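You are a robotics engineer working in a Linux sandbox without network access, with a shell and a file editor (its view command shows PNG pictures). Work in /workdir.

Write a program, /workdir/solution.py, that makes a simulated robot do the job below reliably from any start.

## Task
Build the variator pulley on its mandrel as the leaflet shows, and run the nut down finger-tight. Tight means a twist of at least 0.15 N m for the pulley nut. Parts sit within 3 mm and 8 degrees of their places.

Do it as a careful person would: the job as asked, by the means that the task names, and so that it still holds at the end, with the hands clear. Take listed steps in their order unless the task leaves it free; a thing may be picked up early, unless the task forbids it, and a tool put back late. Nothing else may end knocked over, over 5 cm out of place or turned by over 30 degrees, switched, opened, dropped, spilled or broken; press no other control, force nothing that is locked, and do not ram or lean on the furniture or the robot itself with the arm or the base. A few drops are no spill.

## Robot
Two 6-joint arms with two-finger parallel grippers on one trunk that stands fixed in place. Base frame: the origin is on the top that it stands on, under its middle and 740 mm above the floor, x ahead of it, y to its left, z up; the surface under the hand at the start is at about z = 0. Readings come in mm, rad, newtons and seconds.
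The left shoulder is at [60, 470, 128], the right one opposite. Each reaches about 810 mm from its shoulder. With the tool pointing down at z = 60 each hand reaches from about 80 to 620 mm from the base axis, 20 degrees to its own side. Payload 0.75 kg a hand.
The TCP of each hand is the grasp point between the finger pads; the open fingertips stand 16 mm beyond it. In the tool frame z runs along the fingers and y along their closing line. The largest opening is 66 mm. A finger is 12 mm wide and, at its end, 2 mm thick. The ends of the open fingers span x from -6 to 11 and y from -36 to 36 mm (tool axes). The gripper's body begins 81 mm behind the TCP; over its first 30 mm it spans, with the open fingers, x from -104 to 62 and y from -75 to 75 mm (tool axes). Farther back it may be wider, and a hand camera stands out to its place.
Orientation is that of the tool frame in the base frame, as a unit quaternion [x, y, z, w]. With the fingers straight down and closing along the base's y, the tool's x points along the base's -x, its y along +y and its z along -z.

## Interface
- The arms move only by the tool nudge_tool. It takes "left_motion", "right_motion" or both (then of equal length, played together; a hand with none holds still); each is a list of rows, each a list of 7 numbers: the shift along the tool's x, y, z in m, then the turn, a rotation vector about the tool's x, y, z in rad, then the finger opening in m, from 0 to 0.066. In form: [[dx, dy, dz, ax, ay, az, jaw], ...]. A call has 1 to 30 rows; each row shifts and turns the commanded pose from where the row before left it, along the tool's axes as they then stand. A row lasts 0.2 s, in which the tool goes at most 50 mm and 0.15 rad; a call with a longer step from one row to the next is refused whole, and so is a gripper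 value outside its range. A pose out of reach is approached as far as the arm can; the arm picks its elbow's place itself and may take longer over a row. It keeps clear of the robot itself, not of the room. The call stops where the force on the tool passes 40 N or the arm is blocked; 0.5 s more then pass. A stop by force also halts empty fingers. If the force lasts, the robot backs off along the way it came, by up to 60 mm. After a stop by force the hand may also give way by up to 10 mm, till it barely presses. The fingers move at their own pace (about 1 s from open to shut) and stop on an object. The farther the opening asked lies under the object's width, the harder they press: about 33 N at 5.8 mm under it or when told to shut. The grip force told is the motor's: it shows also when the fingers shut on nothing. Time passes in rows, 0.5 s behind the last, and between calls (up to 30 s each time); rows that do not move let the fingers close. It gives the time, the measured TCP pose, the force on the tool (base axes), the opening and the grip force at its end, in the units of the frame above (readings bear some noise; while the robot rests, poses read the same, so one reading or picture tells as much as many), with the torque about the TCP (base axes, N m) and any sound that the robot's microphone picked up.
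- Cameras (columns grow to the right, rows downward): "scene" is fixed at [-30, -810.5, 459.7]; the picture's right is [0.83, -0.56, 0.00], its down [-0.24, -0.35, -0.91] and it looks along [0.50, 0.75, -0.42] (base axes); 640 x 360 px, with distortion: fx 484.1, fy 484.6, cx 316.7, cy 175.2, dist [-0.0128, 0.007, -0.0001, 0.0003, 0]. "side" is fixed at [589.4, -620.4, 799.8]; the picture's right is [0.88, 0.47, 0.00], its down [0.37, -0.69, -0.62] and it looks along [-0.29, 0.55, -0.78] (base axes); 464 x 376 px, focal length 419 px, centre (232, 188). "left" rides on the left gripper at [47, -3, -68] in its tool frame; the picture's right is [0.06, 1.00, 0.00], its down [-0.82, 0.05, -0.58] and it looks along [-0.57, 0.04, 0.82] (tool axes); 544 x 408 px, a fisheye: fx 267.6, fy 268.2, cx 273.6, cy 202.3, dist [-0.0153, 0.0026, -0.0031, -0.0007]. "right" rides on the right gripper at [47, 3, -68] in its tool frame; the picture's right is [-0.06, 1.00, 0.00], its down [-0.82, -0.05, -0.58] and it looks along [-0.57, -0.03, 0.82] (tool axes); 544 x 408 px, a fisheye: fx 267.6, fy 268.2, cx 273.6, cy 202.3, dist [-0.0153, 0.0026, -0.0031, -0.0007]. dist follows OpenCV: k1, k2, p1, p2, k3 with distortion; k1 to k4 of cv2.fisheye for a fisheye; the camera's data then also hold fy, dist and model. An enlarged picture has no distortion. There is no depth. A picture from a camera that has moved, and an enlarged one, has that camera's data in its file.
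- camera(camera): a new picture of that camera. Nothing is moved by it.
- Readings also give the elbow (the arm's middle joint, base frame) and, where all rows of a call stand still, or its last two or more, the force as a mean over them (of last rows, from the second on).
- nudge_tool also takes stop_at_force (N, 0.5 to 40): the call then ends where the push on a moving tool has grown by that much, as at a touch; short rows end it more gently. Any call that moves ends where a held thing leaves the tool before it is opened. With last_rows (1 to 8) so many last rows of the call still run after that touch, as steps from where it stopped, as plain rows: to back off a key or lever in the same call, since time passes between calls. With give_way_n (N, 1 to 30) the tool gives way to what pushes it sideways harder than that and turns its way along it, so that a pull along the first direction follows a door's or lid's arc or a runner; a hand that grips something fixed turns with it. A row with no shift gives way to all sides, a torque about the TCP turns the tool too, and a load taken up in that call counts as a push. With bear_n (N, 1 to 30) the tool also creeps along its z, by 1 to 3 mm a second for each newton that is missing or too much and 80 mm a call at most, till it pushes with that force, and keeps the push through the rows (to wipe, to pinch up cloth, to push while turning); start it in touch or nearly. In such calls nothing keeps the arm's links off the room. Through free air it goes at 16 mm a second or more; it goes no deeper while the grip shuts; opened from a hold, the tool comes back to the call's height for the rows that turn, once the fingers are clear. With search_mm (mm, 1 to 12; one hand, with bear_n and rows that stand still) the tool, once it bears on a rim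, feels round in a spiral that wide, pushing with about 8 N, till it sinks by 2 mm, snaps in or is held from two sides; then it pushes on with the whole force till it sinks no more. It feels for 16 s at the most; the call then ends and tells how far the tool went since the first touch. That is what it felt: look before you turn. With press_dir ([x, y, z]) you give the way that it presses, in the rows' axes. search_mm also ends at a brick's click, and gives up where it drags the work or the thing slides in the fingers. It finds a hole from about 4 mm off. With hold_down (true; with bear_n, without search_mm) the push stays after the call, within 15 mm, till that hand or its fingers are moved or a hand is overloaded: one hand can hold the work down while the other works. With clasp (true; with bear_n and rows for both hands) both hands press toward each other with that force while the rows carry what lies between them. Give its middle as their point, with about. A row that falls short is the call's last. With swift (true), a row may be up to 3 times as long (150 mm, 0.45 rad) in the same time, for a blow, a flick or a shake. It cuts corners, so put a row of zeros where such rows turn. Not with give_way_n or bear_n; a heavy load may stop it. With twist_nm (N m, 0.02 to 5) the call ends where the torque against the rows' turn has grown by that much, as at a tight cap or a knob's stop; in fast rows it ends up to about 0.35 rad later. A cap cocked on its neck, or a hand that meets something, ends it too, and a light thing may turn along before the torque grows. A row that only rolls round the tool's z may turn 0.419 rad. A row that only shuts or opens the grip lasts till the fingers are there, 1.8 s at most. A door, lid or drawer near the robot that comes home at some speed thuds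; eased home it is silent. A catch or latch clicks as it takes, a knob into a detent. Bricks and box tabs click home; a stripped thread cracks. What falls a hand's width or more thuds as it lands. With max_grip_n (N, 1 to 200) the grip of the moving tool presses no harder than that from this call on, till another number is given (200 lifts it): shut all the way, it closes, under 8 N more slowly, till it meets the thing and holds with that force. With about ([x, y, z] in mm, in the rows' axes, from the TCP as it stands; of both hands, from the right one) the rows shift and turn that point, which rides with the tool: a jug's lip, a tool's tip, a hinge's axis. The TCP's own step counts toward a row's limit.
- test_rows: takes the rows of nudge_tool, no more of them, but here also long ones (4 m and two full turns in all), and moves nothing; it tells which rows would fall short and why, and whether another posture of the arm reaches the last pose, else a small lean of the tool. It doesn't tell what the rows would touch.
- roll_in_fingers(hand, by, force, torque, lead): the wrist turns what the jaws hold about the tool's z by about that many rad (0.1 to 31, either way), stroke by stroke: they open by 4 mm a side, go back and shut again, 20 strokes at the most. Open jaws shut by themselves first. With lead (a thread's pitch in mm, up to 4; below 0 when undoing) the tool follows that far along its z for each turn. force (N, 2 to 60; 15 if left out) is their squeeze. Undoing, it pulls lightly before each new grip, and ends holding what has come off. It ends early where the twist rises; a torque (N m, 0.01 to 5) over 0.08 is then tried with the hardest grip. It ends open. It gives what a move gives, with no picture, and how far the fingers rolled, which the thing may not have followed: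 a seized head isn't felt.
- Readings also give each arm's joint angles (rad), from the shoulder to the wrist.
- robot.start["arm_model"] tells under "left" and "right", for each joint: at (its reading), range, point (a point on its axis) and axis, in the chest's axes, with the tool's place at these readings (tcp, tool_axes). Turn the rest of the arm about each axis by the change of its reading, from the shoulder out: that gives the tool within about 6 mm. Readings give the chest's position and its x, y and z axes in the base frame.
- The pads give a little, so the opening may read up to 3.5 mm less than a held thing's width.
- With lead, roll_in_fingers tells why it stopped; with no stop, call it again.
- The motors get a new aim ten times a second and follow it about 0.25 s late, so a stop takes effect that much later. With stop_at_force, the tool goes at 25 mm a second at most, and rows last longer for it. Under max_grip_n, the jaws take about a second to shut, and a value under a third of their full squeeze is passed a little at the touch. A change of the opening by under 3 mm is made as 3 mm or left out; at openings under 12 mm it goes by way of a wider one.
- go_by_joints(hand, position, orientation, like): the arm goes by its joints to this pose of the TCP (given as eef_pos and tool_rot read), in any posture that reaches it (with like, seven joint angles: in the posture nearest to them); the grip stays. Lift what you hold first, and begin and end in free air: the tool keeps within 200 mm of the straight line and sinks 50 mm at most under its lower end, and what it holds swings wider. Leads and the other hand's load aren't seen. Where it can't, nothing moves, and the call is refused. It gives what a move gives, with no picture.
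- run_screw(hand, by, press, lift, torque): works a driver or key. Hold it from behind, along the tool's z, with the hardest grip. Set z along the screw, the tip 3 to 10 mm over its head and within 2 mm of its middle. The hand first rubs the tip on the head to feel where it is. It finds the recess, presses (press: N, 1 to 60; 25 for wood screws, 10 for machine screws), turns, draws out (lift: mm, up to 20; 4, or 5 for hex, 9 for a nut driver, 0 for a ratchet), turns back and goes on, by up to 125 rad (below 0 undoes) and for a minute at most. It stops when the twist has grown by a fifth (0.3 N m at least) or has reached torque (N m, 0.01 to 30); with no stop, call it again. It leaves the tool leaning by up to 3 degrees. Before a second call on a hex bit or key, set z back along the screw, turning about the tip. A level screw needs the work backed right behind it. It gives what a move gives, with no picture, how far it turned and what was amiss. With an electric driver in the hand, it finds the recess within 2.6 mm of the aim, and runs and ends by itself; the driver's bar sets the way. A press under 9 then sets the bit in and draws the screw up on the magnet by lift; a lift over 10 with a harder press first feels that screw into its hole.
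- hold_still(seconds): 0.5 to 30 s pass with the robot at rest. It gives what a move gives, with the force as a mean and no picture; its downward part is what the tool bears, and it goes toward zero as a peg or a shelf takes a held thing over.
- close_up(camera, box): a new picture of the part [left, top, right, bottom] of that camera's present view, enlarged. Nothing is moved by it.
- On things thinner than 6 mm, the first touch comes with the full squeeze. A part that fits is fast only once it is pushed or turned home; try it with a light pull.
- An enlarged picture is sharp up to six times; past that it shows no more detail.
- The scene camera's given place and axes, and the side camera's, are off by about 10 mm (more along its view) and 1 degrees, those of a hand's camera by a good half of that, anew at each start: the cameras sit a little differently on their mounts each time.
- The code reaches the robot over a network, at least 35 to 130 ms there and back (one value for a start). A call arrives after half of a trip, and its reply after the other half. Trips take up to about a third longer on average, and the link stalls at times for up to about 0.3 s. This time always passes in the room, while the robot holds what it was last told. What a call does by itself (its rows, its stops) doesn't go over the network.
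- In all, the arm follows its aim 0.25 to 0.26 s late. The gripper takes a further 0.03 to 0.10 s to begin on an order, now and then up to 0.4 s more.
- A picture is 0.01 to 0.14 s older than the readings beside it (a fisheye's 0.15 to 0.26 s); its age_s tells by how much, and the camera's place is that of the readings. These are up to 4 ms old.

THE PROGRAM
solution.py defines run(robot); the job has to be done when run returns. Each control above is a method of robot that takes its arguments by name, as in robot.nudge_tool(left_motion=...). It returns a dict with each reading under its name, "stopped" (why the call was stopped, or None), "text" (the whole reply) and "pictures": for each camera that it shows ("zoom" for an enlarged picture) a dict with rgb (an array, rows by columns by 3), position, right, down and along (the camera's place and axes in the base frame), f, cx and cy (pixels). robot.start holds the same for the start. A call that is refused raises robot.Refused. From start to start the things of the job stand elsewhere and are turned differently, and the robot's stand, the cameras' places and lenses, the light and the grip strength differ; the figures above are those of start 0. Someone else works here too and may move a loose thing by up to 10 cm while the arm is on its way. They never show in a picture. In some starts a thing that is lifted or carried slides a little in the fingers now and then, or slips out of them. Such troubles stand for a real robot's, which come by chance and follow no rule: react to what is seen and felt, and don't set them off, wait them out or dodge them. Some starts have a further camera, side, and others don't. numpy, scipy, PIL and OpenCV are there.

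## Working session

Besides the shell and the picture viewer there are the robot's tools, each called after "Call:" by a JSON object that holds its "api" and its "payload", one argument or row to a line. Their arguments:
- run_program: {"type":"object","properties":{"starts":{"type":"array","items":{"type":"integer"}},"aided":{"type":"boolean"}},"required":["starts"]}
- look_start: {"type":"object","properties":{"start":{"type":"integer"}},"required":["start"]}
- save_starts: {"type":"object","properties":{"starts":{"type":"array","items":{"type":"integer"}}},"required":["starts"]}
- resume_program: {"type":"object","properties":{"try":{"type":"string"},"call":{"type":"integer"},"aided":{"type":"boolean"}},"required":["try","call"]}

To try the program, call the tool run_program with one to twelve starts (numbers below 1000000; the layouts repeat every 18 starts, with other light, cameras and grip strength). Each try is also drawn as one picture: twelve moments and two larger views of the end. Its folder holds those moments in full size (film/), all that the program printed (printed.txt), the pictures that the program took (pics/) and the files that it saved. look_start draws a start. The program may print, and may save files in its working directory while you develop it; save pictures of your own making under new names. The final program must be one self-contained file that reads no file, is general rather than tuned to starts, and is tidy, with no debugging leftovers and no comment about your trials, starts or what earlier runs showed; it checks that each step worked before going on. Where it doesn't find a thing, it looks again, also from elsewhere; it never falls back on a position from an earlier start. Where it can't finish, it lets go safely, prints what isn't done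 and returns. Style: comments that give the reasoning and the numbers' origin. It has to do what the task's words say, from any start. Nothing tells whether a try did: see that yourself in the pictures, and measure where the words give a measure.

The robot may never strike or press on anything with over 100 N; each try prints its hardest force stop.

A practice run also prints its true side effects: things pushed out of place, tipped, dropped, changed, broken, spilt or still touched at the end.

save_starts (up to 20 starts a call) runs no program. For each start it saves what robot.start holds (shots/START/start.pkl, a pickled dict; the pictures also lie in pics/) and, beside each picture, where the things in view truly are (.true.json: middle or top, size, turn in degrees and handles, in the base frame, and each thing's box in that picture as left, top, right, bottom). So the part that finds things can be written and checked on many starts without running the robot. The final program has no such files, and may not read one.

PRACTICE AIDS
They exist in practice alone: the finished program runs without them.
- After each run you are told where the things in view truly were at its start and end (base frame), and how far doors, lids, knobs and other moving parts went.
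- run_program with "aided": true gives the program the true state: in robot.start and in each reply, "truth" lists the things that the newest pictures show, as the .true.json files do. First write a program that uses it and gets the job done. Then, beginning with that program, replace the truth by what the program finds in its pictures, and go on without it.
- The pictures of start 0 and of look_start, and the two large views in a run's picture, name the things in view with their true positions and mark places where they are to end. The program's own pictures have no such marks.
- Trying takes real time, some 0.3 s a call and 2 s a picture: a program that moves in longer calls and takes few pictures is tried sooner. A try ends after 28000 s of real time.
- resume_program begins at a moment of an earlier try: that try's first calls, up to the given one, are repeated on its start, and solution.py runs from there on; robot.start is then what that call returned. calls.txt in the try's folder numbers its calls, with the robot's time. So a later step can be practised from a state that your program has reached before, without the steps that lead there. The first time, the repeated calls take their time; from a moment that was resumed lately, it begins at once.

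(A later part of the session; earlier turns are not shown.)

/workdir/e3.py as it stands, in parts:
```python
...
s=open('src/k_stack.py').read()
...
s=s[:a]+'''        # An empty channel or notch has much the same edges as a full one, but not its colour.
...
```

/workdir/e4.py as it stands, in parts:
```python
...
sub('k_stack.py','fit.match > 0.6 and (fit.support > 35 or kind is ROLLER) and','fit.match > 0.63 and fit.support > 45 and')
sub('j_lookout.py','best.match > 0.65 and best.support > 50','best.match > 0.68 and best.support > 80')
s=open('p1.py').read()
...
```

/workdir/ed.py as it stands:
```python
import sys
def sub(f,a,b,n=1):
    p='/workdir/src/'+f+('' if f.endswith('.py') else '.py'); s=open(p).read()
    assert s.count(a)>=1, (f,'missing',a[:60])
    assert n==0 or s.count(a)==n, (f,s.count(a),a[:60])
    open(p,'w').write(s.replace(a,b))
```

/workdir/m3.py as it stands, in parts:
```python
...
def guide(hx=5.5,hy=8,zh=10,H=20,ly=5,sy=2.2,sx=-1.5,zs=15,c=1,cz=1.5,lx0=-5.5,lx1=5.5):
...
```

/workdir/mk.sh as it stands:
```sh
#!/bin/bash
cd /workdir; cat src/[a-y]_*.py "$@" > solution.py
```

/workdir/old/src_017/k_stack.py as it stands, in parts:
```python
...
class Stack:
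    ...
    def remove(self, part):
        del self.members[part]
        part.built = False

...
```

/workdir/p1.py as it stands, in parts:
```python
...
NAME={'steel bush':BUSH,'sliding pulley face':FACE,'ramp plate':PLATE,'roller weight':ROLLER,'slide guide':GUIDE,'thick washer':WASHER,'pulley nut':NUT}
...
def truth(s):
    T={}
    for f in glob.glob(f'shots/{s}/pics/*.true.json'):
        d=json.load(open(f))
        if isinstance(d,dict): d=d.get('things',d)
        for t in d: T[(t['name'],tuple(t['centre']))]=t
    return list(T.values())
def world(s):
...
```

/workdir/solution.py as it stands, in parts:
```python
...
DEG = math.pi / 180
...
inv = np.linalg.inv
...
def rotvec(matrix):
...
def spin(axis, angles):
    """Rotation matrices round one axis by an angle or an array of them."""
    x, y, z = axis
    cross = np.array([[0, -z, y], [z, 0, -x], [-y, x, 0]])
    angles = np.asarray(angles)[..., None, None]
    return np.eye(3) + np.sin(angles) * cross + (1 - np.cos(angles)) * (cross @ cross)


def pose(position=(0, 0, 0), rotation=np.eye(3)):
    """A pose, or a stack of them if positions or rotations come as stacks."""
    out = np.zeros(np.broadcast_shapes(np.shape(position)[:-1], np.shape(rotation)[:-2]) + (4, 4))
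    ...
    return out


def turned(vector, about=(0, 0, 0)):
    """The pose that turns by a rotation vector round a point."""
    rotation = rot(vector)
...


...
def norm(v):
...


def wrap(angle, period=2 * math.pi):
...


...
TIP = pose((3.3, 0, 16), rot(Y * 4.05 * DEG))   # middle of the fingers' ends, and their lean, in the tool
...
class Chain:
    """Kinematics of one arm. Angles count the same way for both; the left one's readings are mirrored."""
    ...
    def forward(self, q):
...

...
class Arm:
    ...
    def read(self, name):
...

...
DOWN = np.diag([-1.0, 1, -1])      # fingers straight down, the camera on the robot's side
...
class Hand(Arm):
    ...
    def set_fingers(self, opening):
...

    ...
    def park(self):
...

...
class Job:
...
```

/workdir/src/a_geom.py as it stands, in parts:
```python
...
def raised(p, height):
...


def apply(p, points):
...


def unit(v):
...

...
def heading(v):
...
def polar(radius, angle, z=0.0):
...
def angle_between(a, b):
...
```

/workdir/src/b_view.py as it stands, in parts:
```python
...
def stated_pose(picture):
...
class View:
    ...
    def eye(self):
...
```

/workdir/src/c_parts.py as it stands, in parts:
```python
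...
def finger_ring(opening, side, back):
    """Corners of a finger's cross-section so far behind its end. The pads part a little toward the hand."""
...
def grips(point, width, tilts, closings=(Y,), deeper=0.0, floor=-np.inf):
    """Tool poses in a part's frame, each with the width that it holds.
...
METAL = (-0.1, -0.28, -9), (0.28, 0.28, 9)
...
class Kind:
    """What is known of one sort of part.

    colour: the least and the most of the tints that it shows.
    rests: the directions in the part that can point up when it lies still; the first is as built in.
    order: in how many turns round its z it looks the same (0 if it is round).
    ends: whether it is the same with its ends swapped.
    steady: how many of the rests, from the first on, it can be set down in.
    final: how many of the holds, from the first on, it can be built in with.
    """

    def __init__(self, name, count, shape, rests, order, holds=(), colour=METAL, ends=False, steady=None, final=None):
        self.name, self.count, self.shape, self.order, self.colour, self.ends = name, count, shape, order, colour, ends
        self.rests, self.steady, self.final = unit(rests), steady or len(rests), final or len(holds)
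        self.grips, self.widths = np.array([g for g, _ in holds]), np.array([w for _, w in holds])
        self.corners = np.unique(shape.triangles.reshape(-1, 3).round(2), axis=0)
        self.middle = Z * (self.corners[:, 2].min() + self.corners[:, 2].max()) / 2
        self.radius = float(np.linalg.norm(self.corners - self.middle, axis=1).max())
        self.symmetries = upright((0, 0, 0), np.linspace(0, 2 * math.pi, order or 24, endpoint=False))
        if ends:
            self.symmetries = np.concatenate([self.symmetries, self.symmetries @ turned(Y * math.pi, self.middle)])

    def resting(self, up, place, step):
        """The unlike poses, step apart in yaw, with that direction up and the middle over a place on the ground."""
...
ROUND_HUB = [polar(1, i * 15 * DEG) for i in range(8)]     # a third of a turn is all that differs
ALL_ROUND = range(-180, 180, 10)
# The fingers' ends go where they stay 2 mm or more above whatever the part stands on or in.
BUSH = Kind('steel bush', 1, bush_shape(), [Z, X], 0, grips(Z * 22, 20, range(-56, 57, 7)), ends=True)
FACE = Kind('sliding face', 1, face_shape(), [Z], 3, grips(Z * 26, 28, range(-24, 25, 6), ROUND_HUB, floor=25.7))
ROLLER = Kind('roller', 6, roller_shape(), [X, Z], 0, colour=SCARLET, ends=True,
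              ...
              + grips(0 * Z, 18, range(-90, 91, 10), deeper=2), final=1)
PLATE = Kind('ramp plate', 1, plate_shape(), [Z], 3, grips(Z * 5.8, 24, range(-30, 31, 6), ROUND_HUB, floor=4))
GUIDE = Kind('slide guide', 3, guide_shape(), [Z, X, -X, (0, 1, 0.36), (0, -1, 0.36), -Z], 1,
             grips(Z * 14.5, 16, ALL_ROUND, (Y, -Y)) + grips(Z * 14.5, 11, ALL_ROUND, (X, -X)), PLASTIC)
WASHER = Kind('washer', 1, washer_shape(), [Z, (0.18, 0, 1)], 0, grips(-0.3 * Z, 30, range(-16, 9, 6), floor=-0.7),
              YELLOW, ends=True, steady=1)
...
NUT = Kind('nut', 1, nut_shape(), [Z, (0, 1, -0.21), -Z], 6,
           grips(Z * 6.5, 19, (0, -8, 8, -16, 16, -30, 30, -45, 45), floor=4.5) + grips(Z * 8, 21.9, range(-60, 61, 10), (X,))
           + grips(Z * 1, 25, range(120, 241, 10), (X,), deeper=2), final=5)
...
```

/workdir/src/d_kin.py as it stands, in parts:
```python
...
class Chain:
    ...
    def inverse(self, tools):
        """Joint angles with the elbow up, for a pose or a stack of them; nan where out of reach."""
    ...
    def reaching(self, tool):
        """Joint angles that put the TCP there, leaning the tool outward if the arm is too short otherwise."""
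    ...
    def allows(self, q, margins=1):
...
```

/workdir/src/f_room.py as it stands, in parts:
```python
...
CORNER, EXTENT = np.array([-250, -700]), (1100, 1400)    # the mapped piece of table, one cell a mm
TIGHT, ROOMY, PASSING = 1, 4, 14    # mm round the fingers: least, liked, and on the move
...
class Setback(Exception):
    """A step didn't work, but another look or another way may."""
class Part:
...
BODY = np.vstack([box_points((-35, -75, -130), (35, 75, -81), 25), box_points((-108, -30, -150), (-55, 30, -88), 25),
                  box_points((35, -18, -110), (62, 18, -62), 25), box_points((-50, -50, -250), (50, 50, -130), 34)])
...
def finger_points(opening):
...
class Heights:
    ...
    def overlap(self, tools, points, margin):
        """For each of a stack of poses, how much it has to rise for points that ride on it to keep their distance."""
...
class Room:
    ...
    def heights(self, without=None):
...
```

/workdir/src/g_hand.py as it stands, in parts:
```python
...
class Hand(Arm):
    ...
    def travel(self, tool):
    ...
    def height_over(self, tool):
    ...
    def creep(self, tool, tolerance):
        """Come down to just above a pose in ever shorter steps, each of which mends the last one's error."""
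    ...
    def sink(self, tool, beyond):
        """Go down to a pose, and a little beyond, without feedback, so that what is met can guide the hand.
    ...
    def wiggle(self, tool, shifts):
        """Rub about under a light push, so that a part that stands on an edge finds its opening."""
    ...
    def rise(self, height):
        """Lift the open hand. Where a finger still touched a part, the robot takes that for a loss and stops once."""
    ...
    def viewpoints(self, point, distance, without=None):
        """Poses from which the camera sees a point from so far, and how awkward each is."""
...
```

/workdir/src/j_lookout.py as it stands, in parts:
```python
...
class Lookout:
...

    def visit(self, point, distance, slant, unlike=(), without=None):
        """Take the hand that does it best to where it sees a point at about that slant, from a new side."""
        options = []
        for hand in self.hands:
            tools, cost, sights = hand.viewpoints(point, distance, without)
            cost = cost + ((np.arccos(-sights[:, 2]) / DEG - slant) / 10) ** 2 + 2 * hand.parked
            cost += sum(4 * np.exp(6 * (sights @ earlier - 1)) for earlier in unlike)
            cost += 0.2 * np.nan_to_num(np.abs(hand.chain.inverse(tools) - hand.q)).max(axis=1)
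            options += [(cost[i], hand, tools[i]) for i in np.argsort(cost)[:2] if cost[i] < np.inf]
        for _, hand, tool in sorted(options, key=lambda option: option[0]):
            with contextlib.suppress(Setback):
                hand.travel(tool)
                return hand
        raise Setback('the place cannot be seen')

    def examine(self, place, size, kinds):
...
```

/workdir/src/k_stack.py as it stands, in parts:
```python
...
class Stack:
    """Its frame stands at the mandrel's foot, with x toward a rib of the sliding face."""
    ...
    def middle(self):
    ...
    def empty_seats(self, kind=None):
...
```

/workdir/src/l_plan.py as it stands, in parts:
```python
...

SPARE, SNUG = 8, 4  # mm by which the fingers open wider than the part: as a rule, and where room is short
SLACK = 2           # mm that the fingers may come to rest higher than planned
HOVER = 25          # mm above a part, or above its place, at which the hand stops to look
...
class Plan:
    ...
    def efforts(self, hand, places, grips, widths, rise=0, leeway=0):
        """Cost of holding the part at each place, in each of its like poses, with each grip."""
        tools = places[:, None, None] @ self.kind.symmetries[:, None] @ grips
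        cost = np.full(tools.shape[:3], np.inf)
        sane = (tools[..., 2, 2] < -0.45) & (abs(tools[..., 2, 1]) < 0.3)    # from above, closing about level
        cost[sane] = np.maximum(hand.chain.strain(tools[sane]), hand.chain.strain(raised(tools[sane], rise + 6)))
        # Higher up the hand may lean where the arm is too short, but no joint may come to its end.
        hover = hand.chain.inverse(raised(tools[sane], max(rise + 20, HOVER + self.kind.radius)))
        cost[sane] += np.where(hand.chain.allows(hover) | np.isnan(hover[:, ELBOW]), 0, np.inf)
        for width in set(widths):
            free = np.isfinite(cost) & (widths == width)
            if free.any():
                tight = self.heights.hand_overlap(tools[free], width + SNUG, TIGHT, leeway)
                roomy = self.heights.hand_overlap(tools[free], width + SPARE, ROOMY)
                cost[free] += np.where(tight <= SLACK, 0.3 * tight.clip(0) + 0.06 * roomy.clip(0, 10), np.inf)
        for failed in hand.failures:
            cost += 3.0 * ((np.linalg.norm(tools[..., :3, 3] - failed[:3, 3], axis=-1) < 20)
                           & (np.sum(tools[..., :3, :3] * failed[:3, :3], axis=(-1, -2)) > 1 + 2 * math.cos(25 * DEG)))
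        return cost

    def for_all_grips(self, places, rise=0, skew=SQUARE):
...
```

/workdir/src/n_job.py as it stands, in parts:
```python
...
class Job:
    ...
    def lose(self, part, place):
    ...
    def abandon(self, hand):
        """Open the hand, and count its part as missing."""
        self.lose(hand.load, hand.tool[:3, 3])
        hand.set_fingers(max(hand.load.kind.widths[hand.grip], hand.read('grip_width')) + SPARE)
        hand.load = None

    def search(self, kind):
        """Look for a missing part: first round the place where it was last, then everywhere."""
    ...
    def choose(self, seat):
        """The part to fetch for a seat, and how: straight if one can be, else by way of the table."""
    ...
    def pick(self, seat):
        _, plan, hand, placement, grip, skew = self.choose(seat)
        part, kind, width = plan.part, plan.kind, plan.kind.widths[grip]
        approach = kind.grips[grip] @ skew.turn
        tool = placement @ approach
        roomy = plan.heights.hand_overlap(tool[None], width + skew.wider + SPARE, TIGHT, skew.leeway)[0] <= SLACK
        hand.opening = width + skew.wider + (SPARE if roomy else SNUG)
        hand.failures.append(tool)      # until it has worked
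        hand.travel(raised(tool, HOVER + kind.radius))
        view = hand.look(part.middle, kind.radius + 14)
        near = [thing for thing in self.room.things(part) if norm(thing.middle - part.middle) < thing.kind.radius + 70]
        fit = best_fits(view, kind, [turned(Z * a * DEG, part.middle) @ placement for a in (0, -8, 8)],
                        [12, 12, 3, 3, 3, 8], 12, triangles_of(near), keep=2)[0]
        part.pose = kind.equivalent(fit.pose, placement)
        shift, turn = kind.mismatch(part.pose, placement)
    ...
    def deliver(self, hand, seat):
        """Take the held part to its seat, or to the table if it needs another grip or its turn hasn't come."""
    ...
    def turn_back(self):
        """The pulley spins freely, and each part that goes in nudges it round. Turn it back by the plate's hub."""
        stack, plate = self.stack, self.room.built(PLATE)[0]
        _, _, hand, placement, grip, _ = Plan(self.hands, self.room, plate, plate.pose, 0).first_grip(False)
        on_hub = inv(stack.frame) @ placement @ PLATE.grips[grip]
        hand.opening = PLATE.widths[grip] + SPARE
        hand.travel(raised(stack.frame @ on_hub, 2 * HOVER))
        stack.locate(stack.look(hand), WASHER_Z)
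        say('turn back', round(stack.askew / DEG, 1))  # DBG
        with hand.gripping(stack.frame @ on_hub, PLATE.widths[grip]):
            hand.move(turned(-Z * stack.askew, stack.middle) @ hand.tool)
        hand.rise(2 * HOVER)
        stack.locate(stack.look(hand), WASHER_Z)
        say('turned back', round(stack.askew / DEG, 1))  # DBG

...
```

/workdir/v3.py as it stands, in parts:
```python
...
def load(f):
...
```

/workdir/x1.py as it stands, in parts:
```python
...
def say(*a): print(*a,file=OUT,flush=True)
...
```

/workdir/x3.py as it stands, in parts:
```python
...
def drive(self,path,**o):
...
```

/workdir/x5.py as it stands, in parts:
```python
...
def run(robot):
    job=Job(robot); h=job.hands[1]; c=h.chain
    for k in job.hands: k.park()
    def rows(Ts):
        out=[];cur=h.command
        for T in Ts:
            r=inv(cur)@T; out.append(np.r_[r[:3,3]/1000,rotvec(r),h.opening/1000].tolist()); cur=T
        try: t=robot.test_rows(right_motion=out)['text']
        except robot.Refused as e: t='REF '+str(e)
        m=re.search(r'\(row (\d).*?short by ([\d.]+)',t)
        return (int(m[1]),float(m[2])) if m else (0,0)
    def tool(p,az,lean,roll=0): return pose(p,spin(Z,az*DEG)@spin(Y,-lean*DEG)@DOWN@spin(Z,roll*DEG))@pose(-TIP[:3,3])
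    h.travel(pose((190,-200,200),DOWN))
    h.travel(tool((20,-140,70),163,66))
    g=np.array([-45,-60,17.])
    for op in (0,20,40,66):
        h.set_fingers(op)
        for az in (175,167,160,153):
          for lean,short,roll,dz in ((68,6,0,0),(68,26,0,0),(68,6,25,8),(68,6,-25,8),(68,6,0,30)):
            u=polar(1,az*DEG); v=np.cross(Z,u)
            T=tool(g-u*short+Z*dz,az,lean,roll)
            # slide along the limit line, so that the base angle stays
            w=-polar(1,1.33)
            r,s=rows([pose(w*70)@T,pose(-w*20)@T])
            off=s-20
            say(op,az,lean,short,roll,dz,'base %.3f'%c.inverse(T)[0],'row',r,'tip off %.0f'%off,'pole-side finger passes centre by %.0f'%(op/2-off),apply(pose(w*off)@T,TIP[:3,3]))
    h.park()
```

```bash
cd /workdir && ./mk.sh x1.py; cat runs/034_start7/out.txt | sed 's/pole-side finger passes centre by/pass/' | cut -c1-200
```

```text
0 175 68 6 0 0 base 1.323 row 2 tip off 36 pass -36 [-47.61 -95.48  17.  ]
0 175 68 26 0 0 base 1.275 row 2 tip off 6 pass -6 [-20.53 -68.09  17.  ]
0 175 68 6 25 8 base 1.324 row 2 tip off 35 pass -35 [-47.37 -94.51  25.  ]
0 175 68 6 -25 8 base 1.322 row 2 tip off 21 pass -21 [-44.03 -80.92  25.  ]
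0 175 68 6 0 30 base 1.323 row 2 tip off 6 pass -6 [-40.45 -66.35  47.  ]
0 167 68 6 0 0 base 1.316 row 2 tip off 5 pass -5 [-40.35 -66.21  17.  ]
0 167 68 26 0 0 base 1.263 row 2 tip off -2 pass 2 [-19.19 -63.91  17.  ]
0 167 68 6 25 8 base 1.316 row 2 tip off 13 pass -13 [-42.25 -73.97  25.  ]
0 167 68 6 -25 8 base 1.316 row 1 tip off -14 pass 14 [-35.82 -47.75  25.  ]
0 167 68 6 0 30 base 1.316 row 2 tip off -1 pass 1 [-38.92 -60.38  47.  ]
0 160 68 6 0 0 base 1.319 row 2 tip off -1 pass 1 [-39.12 -61.08  17.  ]
0 160 68 26 0 0 base 1.262 row 2 tip off -10 pass 10 [-18.18 -59.18  17.  ]
0 160 68 6 25 8 base 1.318 row 2 tip off 7 pass -7 [-41.03 -68.85  25.  ]
0 160 68 6 -25 8 base 1.319 row 1 tip off -9 pass 9 [-37.22 -53.31  25.  ]
0 160 68 6 0 30 base 1.319 row 2 tip off -7 pass 7 [-37.69 -55.25  47.  ]
0 153 68 6 0 0 base 1.331 row 2 tip off -7 pass 7 [-37.98 -55.93  17.  ]
0 153 68 26 0 0 base 1.270 row 2 tip off -16 pass 16 [-18.02 -56.27  17.  ]
0 153 68 6 25 8 base 1.330 row 2 tip off 1 pass -1 [-39.89 -63.7   25.  ]
0 153 68 6 -25 8 base 1.332 row 1 tip off -3 pass 3 [-38.94 -59.81  25.  ]
0 153 68 6 0 30 base 1.331 row 2 tip off -11 pass 11 [-37.03 -52.04  47.  ]
20 175 68 6 0 0 base 1.323 row 2 tip off 36 pass -26 [-47.61 -95.48  17.  ]
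20 175 68 26 0 0 base 1.275 row 2 tip off 18 pass -8 [-23.39 -79.75  17.  ]
20 175 68 6 25 8 base 1.324 row 2 tip off 35 pass -25 [-47.37 -94.51  25.  ]
20 175 68 6 -25 8 base 1.322 row 2 tip off 32 pass -22 [-46.65 -91.6   25.  ]
20 175 68 6 0 30 base 1.323 row 2 tip off 18 pass -8 [-43.32 -78.    47.  ]
20 167 68 6 0 0 base 1.316 row 2 tip off 15 pass -5 [-42.73 -75.92  17.  ]
20 167 68 26 0 0 base 1.263 row 2 tip off 8 pass 2 [-21.57 -73.62  17.  ]
20 167 68 6 25 8 base 1.316 row 2 tip off 25 pass -15 [-45.12 -85.63  25.  ]
20 167 68 6 -25 8 base 1.316 row 1 tip off -14 pass 24 [-35.82 -47.75  25.  ]
20 167 68 6 0 30 base 1.316 row 2 tip off 9 pass 1 [-41.3  -70.09  47.  ]
20 160 68 6 0 0 base 1.319 row 2 tip off 9 pass 1 [-41.51 -70.79  17.  ]
20 160 68 26 0 0 base 1.262 row 2 tip off 1 pass 9 [-20.81 -69.86  17.  ]
20 160 68 6 25 8 base 1.318 row 2 tip off 18 pass -8 [-43.65 -79.53  25.  ]
20 160 68 6 -25 8 base 1.319 row 1 tip off -9 pass 19 [-37.22 -53.31  25.  ]
20 160 68 6 0 30 base 1.319 row 2 tip off 5 pass 5 [-40.55 -66.91  47.  ]
20 153 68 6 0 0 base 1.331 row 2 tip off 4 pass 6 [-40.61 -66.61  17.  ]
20 153 68 26 0 0 base 1.270 row 2 tip off -5 pass 15 [-20.64 -66.95  17.  ]
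20 153 68 6 25 8 base 1.330 row 2 tip off 9 pass 1 [-41.8  -71.46  25.  ]
20 153 68 6 -25 8 base 1.332 row 1 tip off -3 pass 13 [-38.94 -59.81  25.  ]
20 153 68 6 0 30 base 1.331 row 2 tip off -1 pass 11 [-39.42 -61.75  47.  ]
40 175 68 6 0 0 base 1.323 row 2 tip off 36 pass -16 [-47.61 -95.48  17.  ]
40 175 68 26 0 0 base 1.275 row 2 tip off 28 pass -8 [-25.78 -89.46  17.  ]
40 175 68 6 25 8 base 1.324 row 2 tip off 41 pass -21 [ -48.8  -100.34   25.  ]
40 175 68 6 -25 8 base 1.322 row 2 tip off 43 pass -23 [ -49.28 -102.28   25.  ]
40 175 68 6 0 30 base 1.323 row 2 tip off 28 pass -8 [-45.7  -87.72  47.  ]
40 167 68 6 0 0 base 1.316 row 2 tip off 25 pass -5 [-45.12 -85.63  17.  ]
40 167 68 26 0 0 base 1.263 row 2 tip off 18 pass 2 [-23.96 -83.33  17.  ]
40 167 68 6 25 8 base 1.316 row 2 tip off 32 pass -12 [-46.79 -92.43  25.  ]
40 167 68 6 -25 8 base 1.316 row 1 tip off -14 pass 34 [-35.82 -47.75  25.  ]
40 167 68 6 0 30 base 1.316 row 2 tip off 20 pass 0 [-43.92 -80.77  47.  ]
40 160 68 6 0 0 base 1.319 row 2 tip off 20 pass 0 [-44.13 -81.48  17.  ]
40 160 68 26 0 0 base 1.262 row 2 tip off 9 pass 11 [-22.71 -77.63  17.  ]
40 160 68 6 25 8 base 1.318 row 2 tip off 25 pass -5 [-45.32 -86.33  25.  ]
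40 160 68 6 -25 8 base 1.319 row 1 tip off -9 pass 29 [-37.22 -53.31  25.  ]
40 160 68 6 0 30 base 1.319 row 2 tip off 14 pass 6 [-42.7  -75.65  47.  ]
40 153 68 6 0 0 base 1.331 row 2 tip off 14 pass 6 [-42.99 -76.32  17.  ]
40 153 68 26 0 0 base 1.270 row 2 tip off 4 pass 16 [-22.79 -75.69  17.  ]
40 153 68 6 25 8 base 1.330 row 2 tip off 16 pass 4 [-43.47 -78.26  25.  ]
40 153 68 6 -25 8 base 1.332 row 1 tip off -3 pass 23 [-38.94 -59.81  25.  ]
40 153 68 6 0 30 base 1.331 row 2 tip off 9 pass 11 [-41.8  -71.46  47.  ]
66 175 68 6 0 0 base 1.323 row 2 tip off 44 pass -11 [ -49.52 -103.25   17.  ]
66 175 68 26 0 0 base 1.275 row 2 tip off 41 pass -8 [ -28.88 -102.08   17.  ]
66 175 68 6 25 8 base 1.324 row 2 tip off 54 pass -21 [ -51.9  -112.96   25.  ]
66 175 68 6 -25 8 base 1.322 row 2 tip off 51 pass -18 [ -51.19 -110.05   25.  ]
66 175 68 6 0 30 base 1.323 row 2 tip off 40 pass -7 [-48.56 -99.37  47.  ]
66 167 68 6 0 0 base 1.316 row 2 tip off 37 pass -4 [-47.98 -97.28  17.  ]
66 167 68 26 0 0 base 1.263 row 2 tip off 29 pass 4 [-26.58 -94.01  17.  ]
66 167 68 6 25 8 base 1.316 row 2 tip off 43 pass -10 [ -49.41 -103.11   25.  ]
66 167 68 6 -25 8 base 1.316 row 1 tip off -14 pass 47 [-35.82 -47.75  25.  ]
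66 167 68 6 0 30 base 1.316 row 2 tip off 30 pass 3 [-46.31 -90.48  47.  ]
66 160 68 6 0 0 base 1.319 row 2 tip off 29 pass 4 [-46.28 -90.22  17.  ]
66 160 68 26 0 0 base 1.262 row 2 tip off 23 pass 10 [-26.05 -91.23  17.  ]
66 160 68 6 25 8 base 1.318 row 2 tip off 35 pass -2 [-47.71 -96.04  25.  ]
66 160 68 6 -25 8 base 1.319 row 1 tip off -9 pass 42 [-37.22 -53.31  25.  ]
66 160 68 6 0 30 base 1.319 row 2 tip off 27 pass 6 [-45.8  -88.27  47.  ]
66 153 68 6 0 0 base 1.331 row 2 tip off 25 pass 8 [-45.62 -87.    17.  ]
66 153 68 26 0 0 base 1.270 row 2 tip off 15 pass 18 [-25.41 -86.37  17.  ]
66 153 68 6 25 8 base 1.330 row 2 tip off 26 pass 7 [-45.85 -87.97  25.  ]
66 153 68 6 -25 8 base 1.332 row 1 tip off -3 pass 36 [-38.94 -59.81  25.  ]
66 153 68 6 0 30 base 1.331 row 2 tip off 21 pass 12 [-44.66 -83.12  47.  ]
```

```bash
cd /workdir && cat > x5.py <<'E'

def reverse(c,T):
    x,y,z=T[:3,3]-c.hand*T[:3,2]-c.shoulder; U=norm(c.upper)
    cs=(x*x+y*y+z*z-U**2-c.lower**2)/(2*U*c.lower)
    if abs(cs)>1: return None
    base,b=wrap(math.atan2(y,x)-math.pi),math.acos(cs)
    sh=-math.atan2(math.hypot(x,y),z)-c.straight-math.atan2(c.lower*math.sin(b),U+c.lower*math.cos(b)); el=b+c.straight
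    m=spin(Y,-sh-el)@spin(Z,-base)@T[:3,:3]
    return np.array([base,sh,el,math.atan2(m[1,2],m[0,2]),math.acos(m[2,2]),math.atan2(m[2,1],-m[2,0])])
def tool(p,az,lean,roll=0): return pose(p,spin(Z,az*DEG)@spin(Y,-lean*DEG)@DOWN@spin(Z,roll*DEG))@pose(-TIP[:3,3])
def cands(c):
    g=np.array([-45,-60,15.]); out=[]
    for az in range(-180,180,4):
        for lean in range(0,66,3):
            T=tool(g,az,lean); q=reverse(c,T)
            if q is not None and q[1]>-1.815 and q[4]<2.199: out.append((az,lean,q,T))
    return out
def run(robot):
    job=Job(robot); h=job.hands[1]; c=h.chain
    for k in job.hands: k.park()
    def rows(Ts):
        out=[];cur=h.command
        for T in Ts:
            r=inv(cur)@T; out.append(np.r_[r[:3,3]/1000,rotvec(r),h.opening/1000].tolist()); cur=T
        try: t=robot.test_rows(right_motion=out)['text']
        except robot.Refused as e: t='REF '+str(e)
        return t.replace('\n',' ').replace('right hand would fall short: ','').replace("the arm would meet the robot's body",'BODY')[:250]
    h.set_fingers(24)
    for az,lean,q,T in cands(c):
        for roll in (0,180):
            say(az,lean,roll,q,rows([T@turned(Z*roll*DEG,TIP[:3,3])]))
    for q in ([-0.8,-1.2,0.6,0,-1.5,0],[-1.2,-1.2,0.6,0,-1.5,0],[-0.3,-1.2,0.6,0,-1.5,0],[-1.0,-1.6,0.5,0,-1.7,0],[-1.0,-1.75,0.55,0,-1.8,0]):
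        T=c.forward(np.array(q)); say(q,T[:3,3],rows([T]))
E
./mk.sh x1.py x5.py; OMP_NUM_THREADS=1 python3 - <<'E'
import os; os.chdir('/tmp')
exec(open('/workdir/solution.py').read())
st=pickle.load(open('/workdir/shots/7/start.pkl','rb')); c=Chain(st,'right'); print(c.upper,c.lower,c.hand,c.straight)
for az,lean,q,T in cands(c): print(az,lean,q,T[:3,3]-200*T[:3,2])
E
```

```text
[ 59.53   0.   299.98] 300.0380975809572 199.8180172056564 0.1959070389287387
```

```bash
cd /workdir && cp -r src old/src_034 && python3 - <<'E'
from ed import sub
# deeper hub grips
sub('c_parts','''    final: how many of the holds, from the first on, it can be built in with.
    """

    def __init__(self, name, count, shape, rests, order, holds=(), colour=METAL, ends=False, steady=None, final=None):
        self.name, self.count, self.shape, self.order, self.colour, self.ends = name, count, shape, order, colour, ends
        self.rests, self.steady, self.final = unit(rests), steady or len(rests), final or len(holds)
''','''    final: how many of the holds, from the first on, it can be built in with.
    spare: by how many mm the fingers open wider than it, where they have room.
    """

    def __init__(self, name, count, shape, rests, order, holds=(), colour=METAL, ends=False, steady=None, final=None, spare=8):
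        self.name, self.count, self.shape, self.order, self.colour, self.ends = name, count, shape, order, colour, ends
        self.rests, self.steady, self.final, self.spare = unit(rests), steady or len(rests), final or len(holds), spare
''')
sub('c_parts','''# The fingers' ends go where they stay 2 mm or more above whatever the part stands on or in.
''','''# The fingers' ends go as deep as they can, since a part may slide in them. On the sliding face
# they open so little that they come to stand on the step round its hub.
''')
sub('c_parts',"grips(Z * 26, 28, range(-24, 25, 6), ROUND_HUB, floor=25.7))","grips(Z * 24.5, 28, range(-24, 25, 6), ROUND_HUB, floor=24.2), spare=5)")
sub('c_parts',"grips(Z * 5.8, 24, range(-30, 31, 6), ROUND_HUB, floor=4))","grips(Z * 4.6, 24, range(-30, 31, 6), ROUND_HUB, floor=3.4))")
sub('l_plan',"SPARE, SNUG = 8, 4  # mm by which the fingers open wider than the part: as a rule, and where room is short","SNUG = 4            # mm by which the fingers open wider than the part where room is short")
sub('l_plan',"width + SPARE, ROOMY","width + self.kind.spare, ROOMY")
sub('n_job',"hand.read('grip_width')) + SPARE)","hand.read('grip_width')) + 2 * SNUG)")
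sub('n_job',"width + skew.wider + SPARE, TIGHT","width + skew.wider + kind.spare, TIGHT")
sub('n_job',"(SPARE if roomy else SNUG)","(kind.spare if roomy else SNUG)")
sub('n_job',"PLATE.widths[grip] + SPARE","PLATE.widths[grip] + PLATE.spare")

# farther viewpoints
sub('j_lookout','''        options = []
        for hand in self.hands:
            tools, cost, sights = hand.viewpoints(point, distance, without)
            cost = cost + ((np.arccos(-sights[:, 2]) / DEG - slant) / 10) ** 2 + 2 * hand.parked
            cost += sum(4 * np.exp(6 * (sights @ earlier - 1)) for earlier in unlike)
            cost += 0.2 * np.nan_to_num(np.abs(hand.chain.inverse(tools) - hand.q)).max(axis=1)
            options += [(cost[i], hand, tools[i]) for i in np.argsort(cost)[:2] if cost[i] < np.inf]
        for _, hand, tool in sorted(options, key=lambda option: option[0]):
            with contextlib.suppress(Setback):
                hand.travel(tool)
                return hand
        raise Setback('the place cannot be seen')
''','''        for farther in (0, 35, 70):
            options = []
            for hand in self.hands:
                tools, cost, sights = hand.viewpoints(point, distance + farther)
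                cost = cost + ((np.arccos(-sights[:, 2]) / DEG - slant) / 10) ** 2 + 2 * hand.parked
                cost += sum(4 * np.exp(6 * (sights @ earlier - 1)) for earlier in unlike)
                cost += 0.2 * np.nan_to_num(np.abs(hand.chain.inverse(tools) - hand.q)).max(axis=1)
                options += [(cost[i], hand, tools[i]) for i in np.argsort(cost)[:2] if cost[i] < np.inf]
            for _, hand, tool in sorted(options, key=lambda option: option[0]):
                with contextlib.suppress(Setback):
                    hand.travel(tool)
                    return hand
        raise Setback('the place cannot be seen')
''')
sub('j_lookout',"def visit(self, point, distance, slant, unlike=(), without=None):","def visit(self, point, distance, slant, unlike=()):")
E
grep -n "visit(" src/*.py | cut -c1-170; cat dev.py | head -30; cat > /tmp/v7.py <<'E'
import sys; sys.path.insert(0,'/workdir')
from p1 import *
hands,room=world(7)
st=pickle.load(open('shots/7/start.pkl','rb'))
h=hands[1]; h.room=room
tool=pose(st['right_eef_pos'],Rotation.from_quat(st['right_tool_rot']).as_matrix()); h.mount=inv(tool)@stated_pose(st['pictures']['right'])
g=[p for p in room.parts if p.middle[0]<0][0]; room.parts.remove(g)
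for off in (-2,0,2):
  h.chain.offsets[0]=off*DEG
  for d in (170,205,240,300,335,370):
    tools,cost,sights=Hand.viewpoints(h,g.middle,d); ok=np.isfinite(cost)
    print(off,d,ok.sum(),[(round(heading(s)/DEG),round(math.acos(-s[2])/DEG),round(c,1)) for s,c in zip(sights[ok][:6],cost[ok])])
E
OMP_NUM_THREADS=1 python3 /tmp/v7.py
```

```text
src/j_lookout.py:73:                view = self.visit(place[:3, 3], 220, 25, sides).look(place[:3, 3], 105)
src/j_lookout.py:112:    def visit(self, point, distance, slant, unlike=()):
src/j_lookout.py:134:                hand = self.visit(place + Z * 10, 170 if size < 60 else 210, 30, sides)
src/j_lookout.py:185:                    hand = self.visit(place * (1, 1, 0), 300, 5, sides)
src/n_job.py:119:                    view = stack.look(self.lookout.visit(stack.middle, 190, slant, sides))
src/n_job.py:296:                    hand = self.lookout.visit(part.middle, 170, 25, sides)
import glob,json,pickle,os
for _f in sorted(glob.glob('/workdir/src/[a-y]_*.py')): exec(compile(open(_f).read(),_f,'exec'))
from PIL import Image
np.set_printoptions(precision=2,suppress=True,linewidth=200)
def pic(f):
    d=json.load(open(f[:-4]+'.json')); d['rgb']=np.array(Image.open(f).convert('RGB')); return d
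def draw(view,items,scale=1,color=(0,255,255),im=None):
    if im is None: im=cv2.resize(view.rgb,None,fx=scale,fy=scale,interpolation=cv2.INTER_CUBIC)
    for shape,T in items:
        hid=np.concatenate([np.zeros((0,3,3))]+[apply(t,s.triangles) for s,t in items if s is not shape])
        p,t=view.edge_samples(shape,T,hid)
        for u in (view.pixels(p)+.5)*scale-.5:
            cv2.circle(im,(int(round(u[0])),int(round(u[1]))),0 if scale<2 else 1,color,-1)
    return im
def tile(ims,cols,out):
    h=max(i.shape[0] for i in ims);w=max(i.shape[1] for i in ims);rows=-(-len(ims)//cols)
    M=np.zeros((rows*h,cols*w,3),np.uint8)
    for k,i in enumerate(ims): M[k//cols*h:k//cols*h+i.shape[0],k%cols*w:k%cols*w+i.shape[1]]=i
    Image.fromarray(M).save(out)
def shapefit(make,par,free,views,poses,reaches,group=None,verbose=True):
    """fit shape parameters + one object pose per group of views"""
    par=dict(par); poses=[p.copy() for p in poses]; group=group or list(range(len(views)))
    for reach in reaches:
        sh=make(**par); shs=[]
        for k in free:
            shs.append(make(**{**par,k:par[k]+1e-4}))
        n=len(free)+6*len(poses); H=np.eye(n)*1e-3; g=np.zeros(n); rows=[]
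        for v,gi in zip(views,group):
            T=poses[gi]; eye=apply(inv(T),v.eye)
            P,Tn=sh.samples(eye); seen=v.sees(apply(T,P),apply(T,sh.triangles))
-2 170 0 []
-2 205 10 [(139, 35, np.float64(2.3)), (133, 40, np.float64(2.3)), (133, 46, np.float64(2.3)), (136, 52, np.float64(2.3)), (143, 56, np.float64(2.3)), (150, 57, np.float64(2.4))]
-2 240 15 [(163, 40, np.float64(2.3)), (163, 46, np.float64(2.3)), (166, 52, np.float64(2.3)), (-163, 40, np.float64(2.5)), (-169, 35, np.float64(2.3)), (139, 35, np.float64(2.3))]
-2 300 26 [(150, 42, np.float64(1.1)), (159, 41, np.float64(1.2)), (180, 33, np.float64(2.3)), (169, 35, np.float64(2.3)), (163, 40, np.float64(2.3)), (163, 46, np.float64(2.3))]
-2 335 36 [(156, 32, np.float64(1.0)), (162, 38, np.float64(1.0)), (-171, 41, np.float64(1.4)), (132, 38, np.float64(1.0)), (141, 41, np.float64(1.0)), (150, 42, np.float64(1.1))]
-2 370 43 [(155, 26, np.float64(1.0)), (156, 32, np.float64(1.0)), (162, 38, np.float64(1.0)), (171, 41, np.float64(1.0)), (180, 42, np.float64(1.2)), (-171, 41, np.float64(1.4))]
0 170 2 [(133, 46, np.float64(2.3)), (161, 35, np.float64(2.3))]
0 205 10 [(139, 35, np.float64(2.3)), (133, 40, np.float64(2.3)), (133, 46, np.float64(2.3)), (136, 52, np.float64(2.3)), (143, 56, np.float64(2.3)), (150, 57, np.float64(2.4))]
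0 240 15 [(163, 40, np.float64(2.3)), (163, 46, np.float64(2.3)), (166, 52, np.float64(2.3)), (-163, 40, np.float64(2.5)), (-169, 35, np.float64(2.3)), (139, 35, np.float64(2.3))]
0 300 30 [(132, 38, np.float64(1.0)), (141, 41, np.float64(1.0)), (150, 42, np.float64(1.1)), (159, 41, np.float64(1.2)), (168, 38, np.float64(1.5)), (180, 33, np.float64(2.3))]
0 335 40 [(155, 26, np.float64(1.0)), (156, 32, np.float64(1.0)), (162, 38, np.float64(1.0)), (-171, 41, np.float64(1.4)), (126, 32, np.float64(1.0)), (132, 38, np.float64(1.0))]
0 370 47 [(155, 26, np.float64(1.0)), (156, 32, np.float64(1.0)), (162, 38, np.float64(1.0)), (171, 41, np.float64(1.0)), (180, 42, np.float64(1.2)), (-171, 41, np.float64(1.4))]
2 170 3 [(133, 46, np.float64(2.3)), (167, 40, np.float64(2.5)), (161, 35, np.float64(2.3))]
2 205 10 [(139, 35, np.float64(2.3)), (133, 40, np.float64(2.3)), (133, 46, np.float64(2.3)), (136, 52, np.float64(2.3)), (143, 56, np.float64(2.3)), (150, 57, np.float64(2.4))]
2 240 15 [(163, 40, np.float64(2.3)), (163, 46, np.float64(2.3)), (166, 52, np.float64(2.3)), (-163, 40, np.float64(2.5)), (-169, 35, np.float64(2.3)), (139, 35, np.float64(2.3))]
2 300 33 [(126, 32, np.float64(1.0)), (132, 38, np.float64(1.0)), (141, 41, np.float64(1.0)), (150, 42, np.float64(1.1)), (159, 41, np.float64(1.2)), (168, 38, np.float64(1.5))]
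2 335 44 [(155, 26, np.float64(1.0)), (156, 32, np.float64(1.0)), (162, 38, np.float64(1.0)), (-171, 41, np.float64(1.4)), (132, 20, np.float64(1.0)), (125, 26, np.float64(1.0))]
2 370 49 [(155, 26, np.float64(1.0)), (156, 32, np.float64(1.0)), (162, 38, np.float64(1.0)), (171, 41, np.float64(1.0)), (180, 42, np.float64(1.2)), (-171, 41, np.float64(1.4))]
```

```bash
cd /workdir && cat > /tmp/ex.py <<'E'
import glob,re,ast,collections,sys
sys.path.insert(0,'/workdir')
from p1 import *
rows=[]
for f in sorted(glob.glob('runs/0[23]*_start*/out.txt')):
    s=int(re.search(r'start(\d+)',f)[1])%18; T=truth(s); last=None
    for l in open(f):
        if l.startswith('survey'): break
        m=re.match(r'examine \[(.*?)\] (\d+) (.*)',l)
        if not m: continue
        p=np.array(m[1].split(),float); F=ast.literal_eval(m[3])
        if not F: continue
        real=any(NAME.get(t['name']) and NAME[t['name']].name==F[0][0] and norm(np.array(t['centre'][:2])-p[:2])<25 for t in T)
        if last is not None and last[0]==m[1]: last[3].append(F[0])
        else: last=[m[1],real,f[5:18],[F[0]],int(m[2])]; rows.append(last)
for k in ('slide guide','nut','steel bush','washer','roller'):
    R=[r for r in rows if r[3][0][0]==k and r[1]]
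    print(k,len(R),np.percentile([r[3][0][1] for r in R],[0,2,10,50]),np.percentile([r[3][0][2] for r in R],[0,2,10,50]),np.percentile([r[4] for r in R],[0,2,10,50]))
print('real, weak or repeated')
for r in rows:
    if r[1] and (r[3][0][1]<0.66): print(r[2],r[0],r[4],r[3])
print('false')
for r in rows:
    if not r[1] and max(x[1] for x in r[3])>0.55: print(r[2],r[0],r[4],r[3])
E
OMP_NUM_THREADS=1 python3 /tmp/ex.py | cut -c1-170
```

```text
slide guide 156 [0.37 0.7  0.73 0.8 ] [ -7.   90.2  98.5 120. ] [16. 18. 18. 20.]
nut 54 [0.67 0.68 0.73 0.78] [114.   115.72 142.3  160.  ] [26. 26. 26. 28.]
steel bush 54 [0.76 0.78 0.79 0.81] [154.   162.06 167.   177.  ] [20. 20. 22. 22.]
washer 54 [0.66 0.67 0.74 0.8 ] [ 83.    89.96 112.3  138.  ] [26.   28.24 32.   34.  ]
roller 324 [0.72 0.76 0.78 0.81] [ 91.  93.  97. 124.] [18. 18. 18. 20.]
real, weak or repeated
024_start14/o  320. -142.    0. 34 [('slide guide', 0.65, 98), ('slide guide', 0.8, 139)]
027_start60/o 340.  138.    9.6 24 [('slide guide', 0.37, -7)]
false
023_start8/ou  294. -232.    0. 16 [('slide guide', 0.63, 48), ('slide guide', 0.83, 142), ('slide guide', 0.43, 3)]
024_start17/o  164. -192.    0. 18 [('slide guide', 0.61, 70)]
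024_start17/o  206.  -334.     8.1 18 [('steel bush', 0.55, 60), ('slide guide', 0.51, 21), ('slide guide', 0.58, 60)]
024_start17/o  288. -182.    0. 28 [('slide guide', 0.6, 66), ('slide guide', 0.53, 46), ('slide guide', 0.66, 64)]
025_start17/o  164. -190.    0. 16 [('slide guide', 0.63, 66)]
025_start17/o  206.  -334.     8.1 20 [('steel bush', 0.57, 67), ('steel bush', 0.44, 10)]
025_start17/o  294. -176.    0. 22 [('slide guide', 0.69, 91), ('slide guide', 0.53, 46), ('steel bush', 0.55, 58)]
025_start43/o 196. -44.   0. 32 [('slide guide', 0.7, 51), ('slide guide', 0.52, 41), ('slide guide', 0.51, 32)]
025_start43/o 190.  128.    9.6 18 [('slide guide', 0.54, 35), ('slide guide', 0.6, 33), ('slide guide', 0.45, 5)]
030_start5/ou 356. -84.   8. 18 [('slide guide', 0.62, 70), ('slide guide', 0.54, 37), ('slide guide', 0.5, 21)]
031_start7/ou  282. -230.    8. 12 [('slide guide', 0.52, 42), ('slide guide', 0.65, 82)]
```

```bash
cd /workdir && python3 - <<'E'
from ed import sub
sub('j_lookout','''        """Find out which part lies at a place, and how. A close call is looked at again from another side."""
        room, sides, best = self.room, [], None
''','''        """Find out which part lies at a place, and how. A close call is looked at again from another side."""
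        room, sides, seen, best = self.room, [], [], None
''')
sub('j_lookout','''            if fit.match > 0.6 and fit.support > 65 and (not best or lead > best[0]):
                best = lead, Part(kind, fit.pose)
                if lead > 15:
                    break
''','''            if fit.match > 0.6 and fit.support > 65:
                part = Part(kind, fit.pose)
                # From one side, a bolt at a tray's corner can pass for a guide.
                sure = fit.match > 0.7 or any(other.kind is kind and norm(other.middle - part.middle) < 5 for other in seen)
                seen.append(part)
                if sure and (not best or lead > best[0]):
                    best = lead, part
                    if lead > 15:
                        break
''')
sub('e_arm','''                command = self.chain.forward(between)
                row = inv(self.command) @ command
                rows.append(np.r_[row[:3, 3] / 1000, rotvec(row), self.opening / 1000].tolist())
                self.command = command
''','''                command = self.chain.forward(between)
                rows.append(self.row(self.command, command))
                self.command = command
''')
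sub('e_arm','''    def send(self, aims, **options):''','''    def row(self, start, end):
        step = inv(start) @ end
        return np.r_[step[:3, 3] / 1000, rotvec(step), self.opening / 1000].tolist()

    def would_follow(self, path):
        """Whether the robot lets the arm along a path: it keeps clear of its own stand, by its own reckoning."""
        poses = [self.command] + [self.chain.forward(q - self.chain.offsets) for q in path]
        rows = [self.row(start, end) for start, end in zip(poses, poses[1:])]
        return 'fall short' not in self.robot.test_rows(**{f'{self.side}_motion': rows})['text']

    def send(self, aims, **options):''')
sub('g_hand','''    def wiggle(self, tool, shifts):
        """Rub about under a light push, so that a part that stands on an edge finds its opening."""
        middle = raised(tool, self.height_over(tool) - 3)
        self.drive([self.chain.reaching(pose(shift) @ middle) for shift in [*shifts, np.zeros(3)]], learn=False)
''','''    def rub(self, tool, shifts):
        """Move sideways, by these shifts from a pose, under a light push on what the hand has met."""
        middle = raised(tool, self.height_over(tool) - 3)
        self.drive([self.chain.reaching(pose(shift) @ middle) for shift in shifts], learn=False)
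''')
sub('n_job','''        for size in (2, 3, 4):
            if left > 2.2:
                # A guide is only moved toward its rib, which stops it over the notch; sideways it would drag the plate round.
                outward = (stack.frame @ placement)[:3, 0]
                hand.wiggle(tool, [size * math.sin(a) * -outward if part.kind is GUIDE else polar(size, a)
                                   for a in np.arange(1, 9) * 45 * DEG])
''','''        for size in (2, 3, 4):      # a part that stands on an edge is rubbed about till it finds its opening
            if left > 2.2:
                # A guide is only moved toward its rib, which stops it over the notch; sideways it would drag the plate round.
                outward = (stack.frame @ placement)[:3, 0]
                hand.rub(tool, [size * math.sin(a) * -outward if part.kind is GUIDE else polar(size, a)
                                for a in np.arange(1, 9) * 45 * DEG] + [np.zeros(3)])
''')
sub('n_job','''        else:
            self.deliver(self.pick(seat), seat)
''','''        elif (pick := self.choose(seat)).cost < np.inf:
            self.deliver(self.take(pick), seat)
        else:
            self.draw_in(pick.plan)
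''')
sub('n_job','''        if pick.cost == np.inf:
            self.lose(pick.plan.part, pick.plan.part.middle)    # perhaps it doesn't lie as it seemed to
            raise Setback('no grip on it is within reach')
''','')
sub('n_job','''    def pick(self, seat):
        _, plan, hand, placement, grip, skew = self.choose(seat)
''','''    def draw_in(self, plan):
        """Draw a part that no grip reaches along the table, under the tips of the shut fingers."""
        part = plan.part
        self.lose(part, part.middle)    # whatever comes of it, the part needs a new look
        for hand, tool, shift in itertools.islice(plan.rakes(), 60):
            if hand.opening:
                hand.set_fingers(0)
            hover, on_top, end = hand.chain.inverse(np.array([raised(tool, 2 * HOVER), tool, pose(shift) @ tool]))
            if hand.would_follow([*np.linspace(hand.q, hover, 6), on_top, end]):
                say('rake', hand.side, part.middle, 'at', apply(tool, FINGER_EDGE), 'lean', angle_between(tool[:3, 2], -Z) / DEG, 'az', heading(tool[:, 2]) / DEG, shift, on_top - hand.chain.offsets, part.pose[:3, :3].ravel())  # DBG
                hand.travel(raised(tool, 2 * HOVER))
                hand.creep(raised(tool, 4), 1)
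                hand.sink(tool, 3)
                hand.rub(tool, np.linspace(0, 1, 31)[:, None] * shift)
                hand.rise(2 * HOVER)
                return
        raise Setback('no grip on it is within reach')

    def take(self, pick):
        _, plan, hand, placement, grip, skew = pick
''')
sub('l_plan','''    def free_spots(self):
        """Places on the bare table, the best first; closest together where both hands reach."""
        clear = cv2.distanceTransform(np.uint8(self.heights.maps[0] < 1), cv2.DIST_L2, 5)
        grid = np.array(list(itertools.product(range(130, 480, 10), range(-340, 341, 10), [0])))
        room = clear[tuple((grid[:, :2] - CORNER).T)] - self.kind.radius
''','''    def room_at(self, points):
        """How much bare table the part would have round it at some points."""
        clear = cv2.distanceTransform(np.uint8(self.heights.maps[0] < 1), cv2.DIST_L2, 5)
        return clear[cells_of(points)] - self.kind.radius

    def free_spots(self):
        """Places on the bare table, the best first; closest together where both hands reach."""
        grid = np.array(list(itertools.product(range(130, 480, 10), range(-340, 341, 10), [0])))
        room = self.room_at(grid)
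''')
sub('l_plan','''    def as_held(self''','''    def rakes(self):
        """Ways to draw the part to where it can be gripped, the best first: hand, tool pose on its top, and shift."""
        shifts = np.array([polar(RAKE, a * DEG) for a in range(0, 360, 10)])
        shares = np.linspace(0, 1, 10)
        room = self.room_at(self.part.middle + shares[:, None, None] * shifts)
        # It may topple on the way, so the way leads away from whatever is near.
        free = np.all(room >= np.minimum(room[0] + 0.4 * RAKE * shares[:, None], 25), axis=0) & (room[0] > 0)
        gain = np.where(free, self.for_all_grips(pose(shifts) @ self.part.pose).min(axis=(0, 2, 3)), np.inf)
        if gain.min() == np.inf:
            return
        shift, corners = shifts[gain.argmin()], apply(self.part.pose, self.kind.corners)
        top = corners[corners[:, 2] > corners[:, 2].max() - 1.5]
        middle = top.mean(axis=0)
        points = middle + np.multiply.outer([0, 0.35, 0.7], top[::math.ceil(len(top) / 8)] - middle).reshape(-1, 3)
        points = np.unique(points.round(1), axis=0)
        tools = (pose(points[:, None], RAKE_TURNS) @ pose(-FINGER_EDGE)).reshape(-1, 4, 4)
        cost = (np.linalg.norm(points - middle, axis=1)[:, None] + 10 * np.arccos(-RAKE_TURNS[:, 2, 2])).ravel()
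        for hand in self.hands:
            usable = np.flatnonzero(hand.chain.allows(hand.chain.inverse(tools), 0.6))
            for stage in (np.eye(4), pose(shift)):
                usable = usable[(self.heights.overlap(stage @ tools[usable], finger_points(0), ROOMY) <= ROOMY)
                                & (self.heights.overlap(stage @ tools[usable], BODY, TIGHT) <= BODY_SPARE)]
            yield from ((hand, tools[i], shift) for i in usable[np.argsort(cost[usable])])

    def as_held(self''')
sub('l_plan','''# The cost of the whole way,''','''
RAKE = 90           # mm by which a part is drawn in
BODY_SPARE = 4      # the corners of the gripper's boxes lie at least that far out in the air
FINGER_EDGE = finger_ring(0, 0, 0)[1]   # the lower edge of the shut fingers' ends, when the camera is below them
RAKE_TURNS = np.array([spin(Z, way * DEG) @ spin(Y, -lean * DEG) @ DOWN for way in range(0, 360, 4) for lean in range(20, 75, 2)])

# The cost of the whole way,''')
sub('f_room','''        cells = np.clip(np.int32(points[..., :2] - CORNER + 0.5), 0, np.subtract(EXTENT, 1))
        return self.maps[margin][cells[..., 0], cells[..., 1]]
''','''        return self.maps[margin][cells_of(points)]
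''')
sub('f_room','''        return float(self.ground[tuple(np.clip(np.int32(point[:2] - CORNER), 0, np.subtract(EXTENT, 1)))])
''','''        return float(self.ground[cells_of(point)])
''')
sub('f_room','''def box_points(''','''def cells_of(points):
    cells = np.clip(np.int32(points[..., :2] - CORNER + 0.5), 0, np.subtract(EXTENT, 1))
    return cells[..., 0], cells[..., 1]


def box_points(''')
E
cat > /tmp/v7.py <<'E'
import sys; sys.path.insert(0,'/workdir')
from p1 import *
hands,room=world(7); stack=Stack(room)
g=[p for p in room.parts if p.middle[0]<0][0]; seat=stack.empty_seats(GUIDE)[0]
room.parts=[p for p in room.parts if p.kind in (GUIDE,WASHER,NUT)]
print(FINGER_EDGE)
up=g.pose
for name,P in (('up',up),('lying',turned(Z*288*DEG-Z*math.pi/2*0,(-41.6,-70.5,0))@GUIDE.resting(X,np.array([-41.6,-70.5,0]),7)[0])):
  g.pose=P
  for off in (-2,-1.5,-1,0,1,2):
    hands[1].chain.offsets[0]=off*DEG; t=time.time()
    plan=Plan(hands,room,g,stack.frame@seat.pose,seat.entry)
    R=list(plan.rakes())
    print(name,off,'grip %.1f'%plan.for_all_grips(P[None]).min(),len(R),'%.1fs'%(time.time()-t),[(apply(T,FINGER_EDGE).round().tolist(),round(heading(T[:,2])/DEG),round(angle_between(T[:3,2],-Z)/DEG)) for h,T,s in R[:3]],R and R[0][2])
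E
OMP_NUM_THREADS=1 python3 /tmp/v7.py
```

```text
[ 8.34  0.   15.64]
up -2 grip inf 0 0.2s [] []
up -1.5 grip inf 0 0.1s [] []
up -1 grip inf 0 0.1s [] []
up 0 grip inf 0 0.1s [] []
up 1 grip inf 55 0.2s [([-45.0, -60.0, 20.0], 164, 66), ([-45.0, -60.0, 20.0], 160, 68), ([-45.0, -60.0, 20.0], 164, 68)] [ 45.   -77.94   0.  ]
up 2 grip inf 116 0.2s [([-45.0, -60.0, 20.0], 160, 64), ([-45.0, -60.0, 20.0], 164, 64), ([-45.0, -60.0, 20.0], 164, 66)] [ 45.   -77.94   0.  ]
lying -2 grip inf 0 0.0s [] []
lying -1.5 grip inf 0 0.0s [] []
lying -1 grip inf 0 0.0s [] []
lying 0 grip inf 0 0.0s [] []
lying 1 grip inf 0 0.0s [] []
lying 2 grip inf 0 0.0s [] []
```

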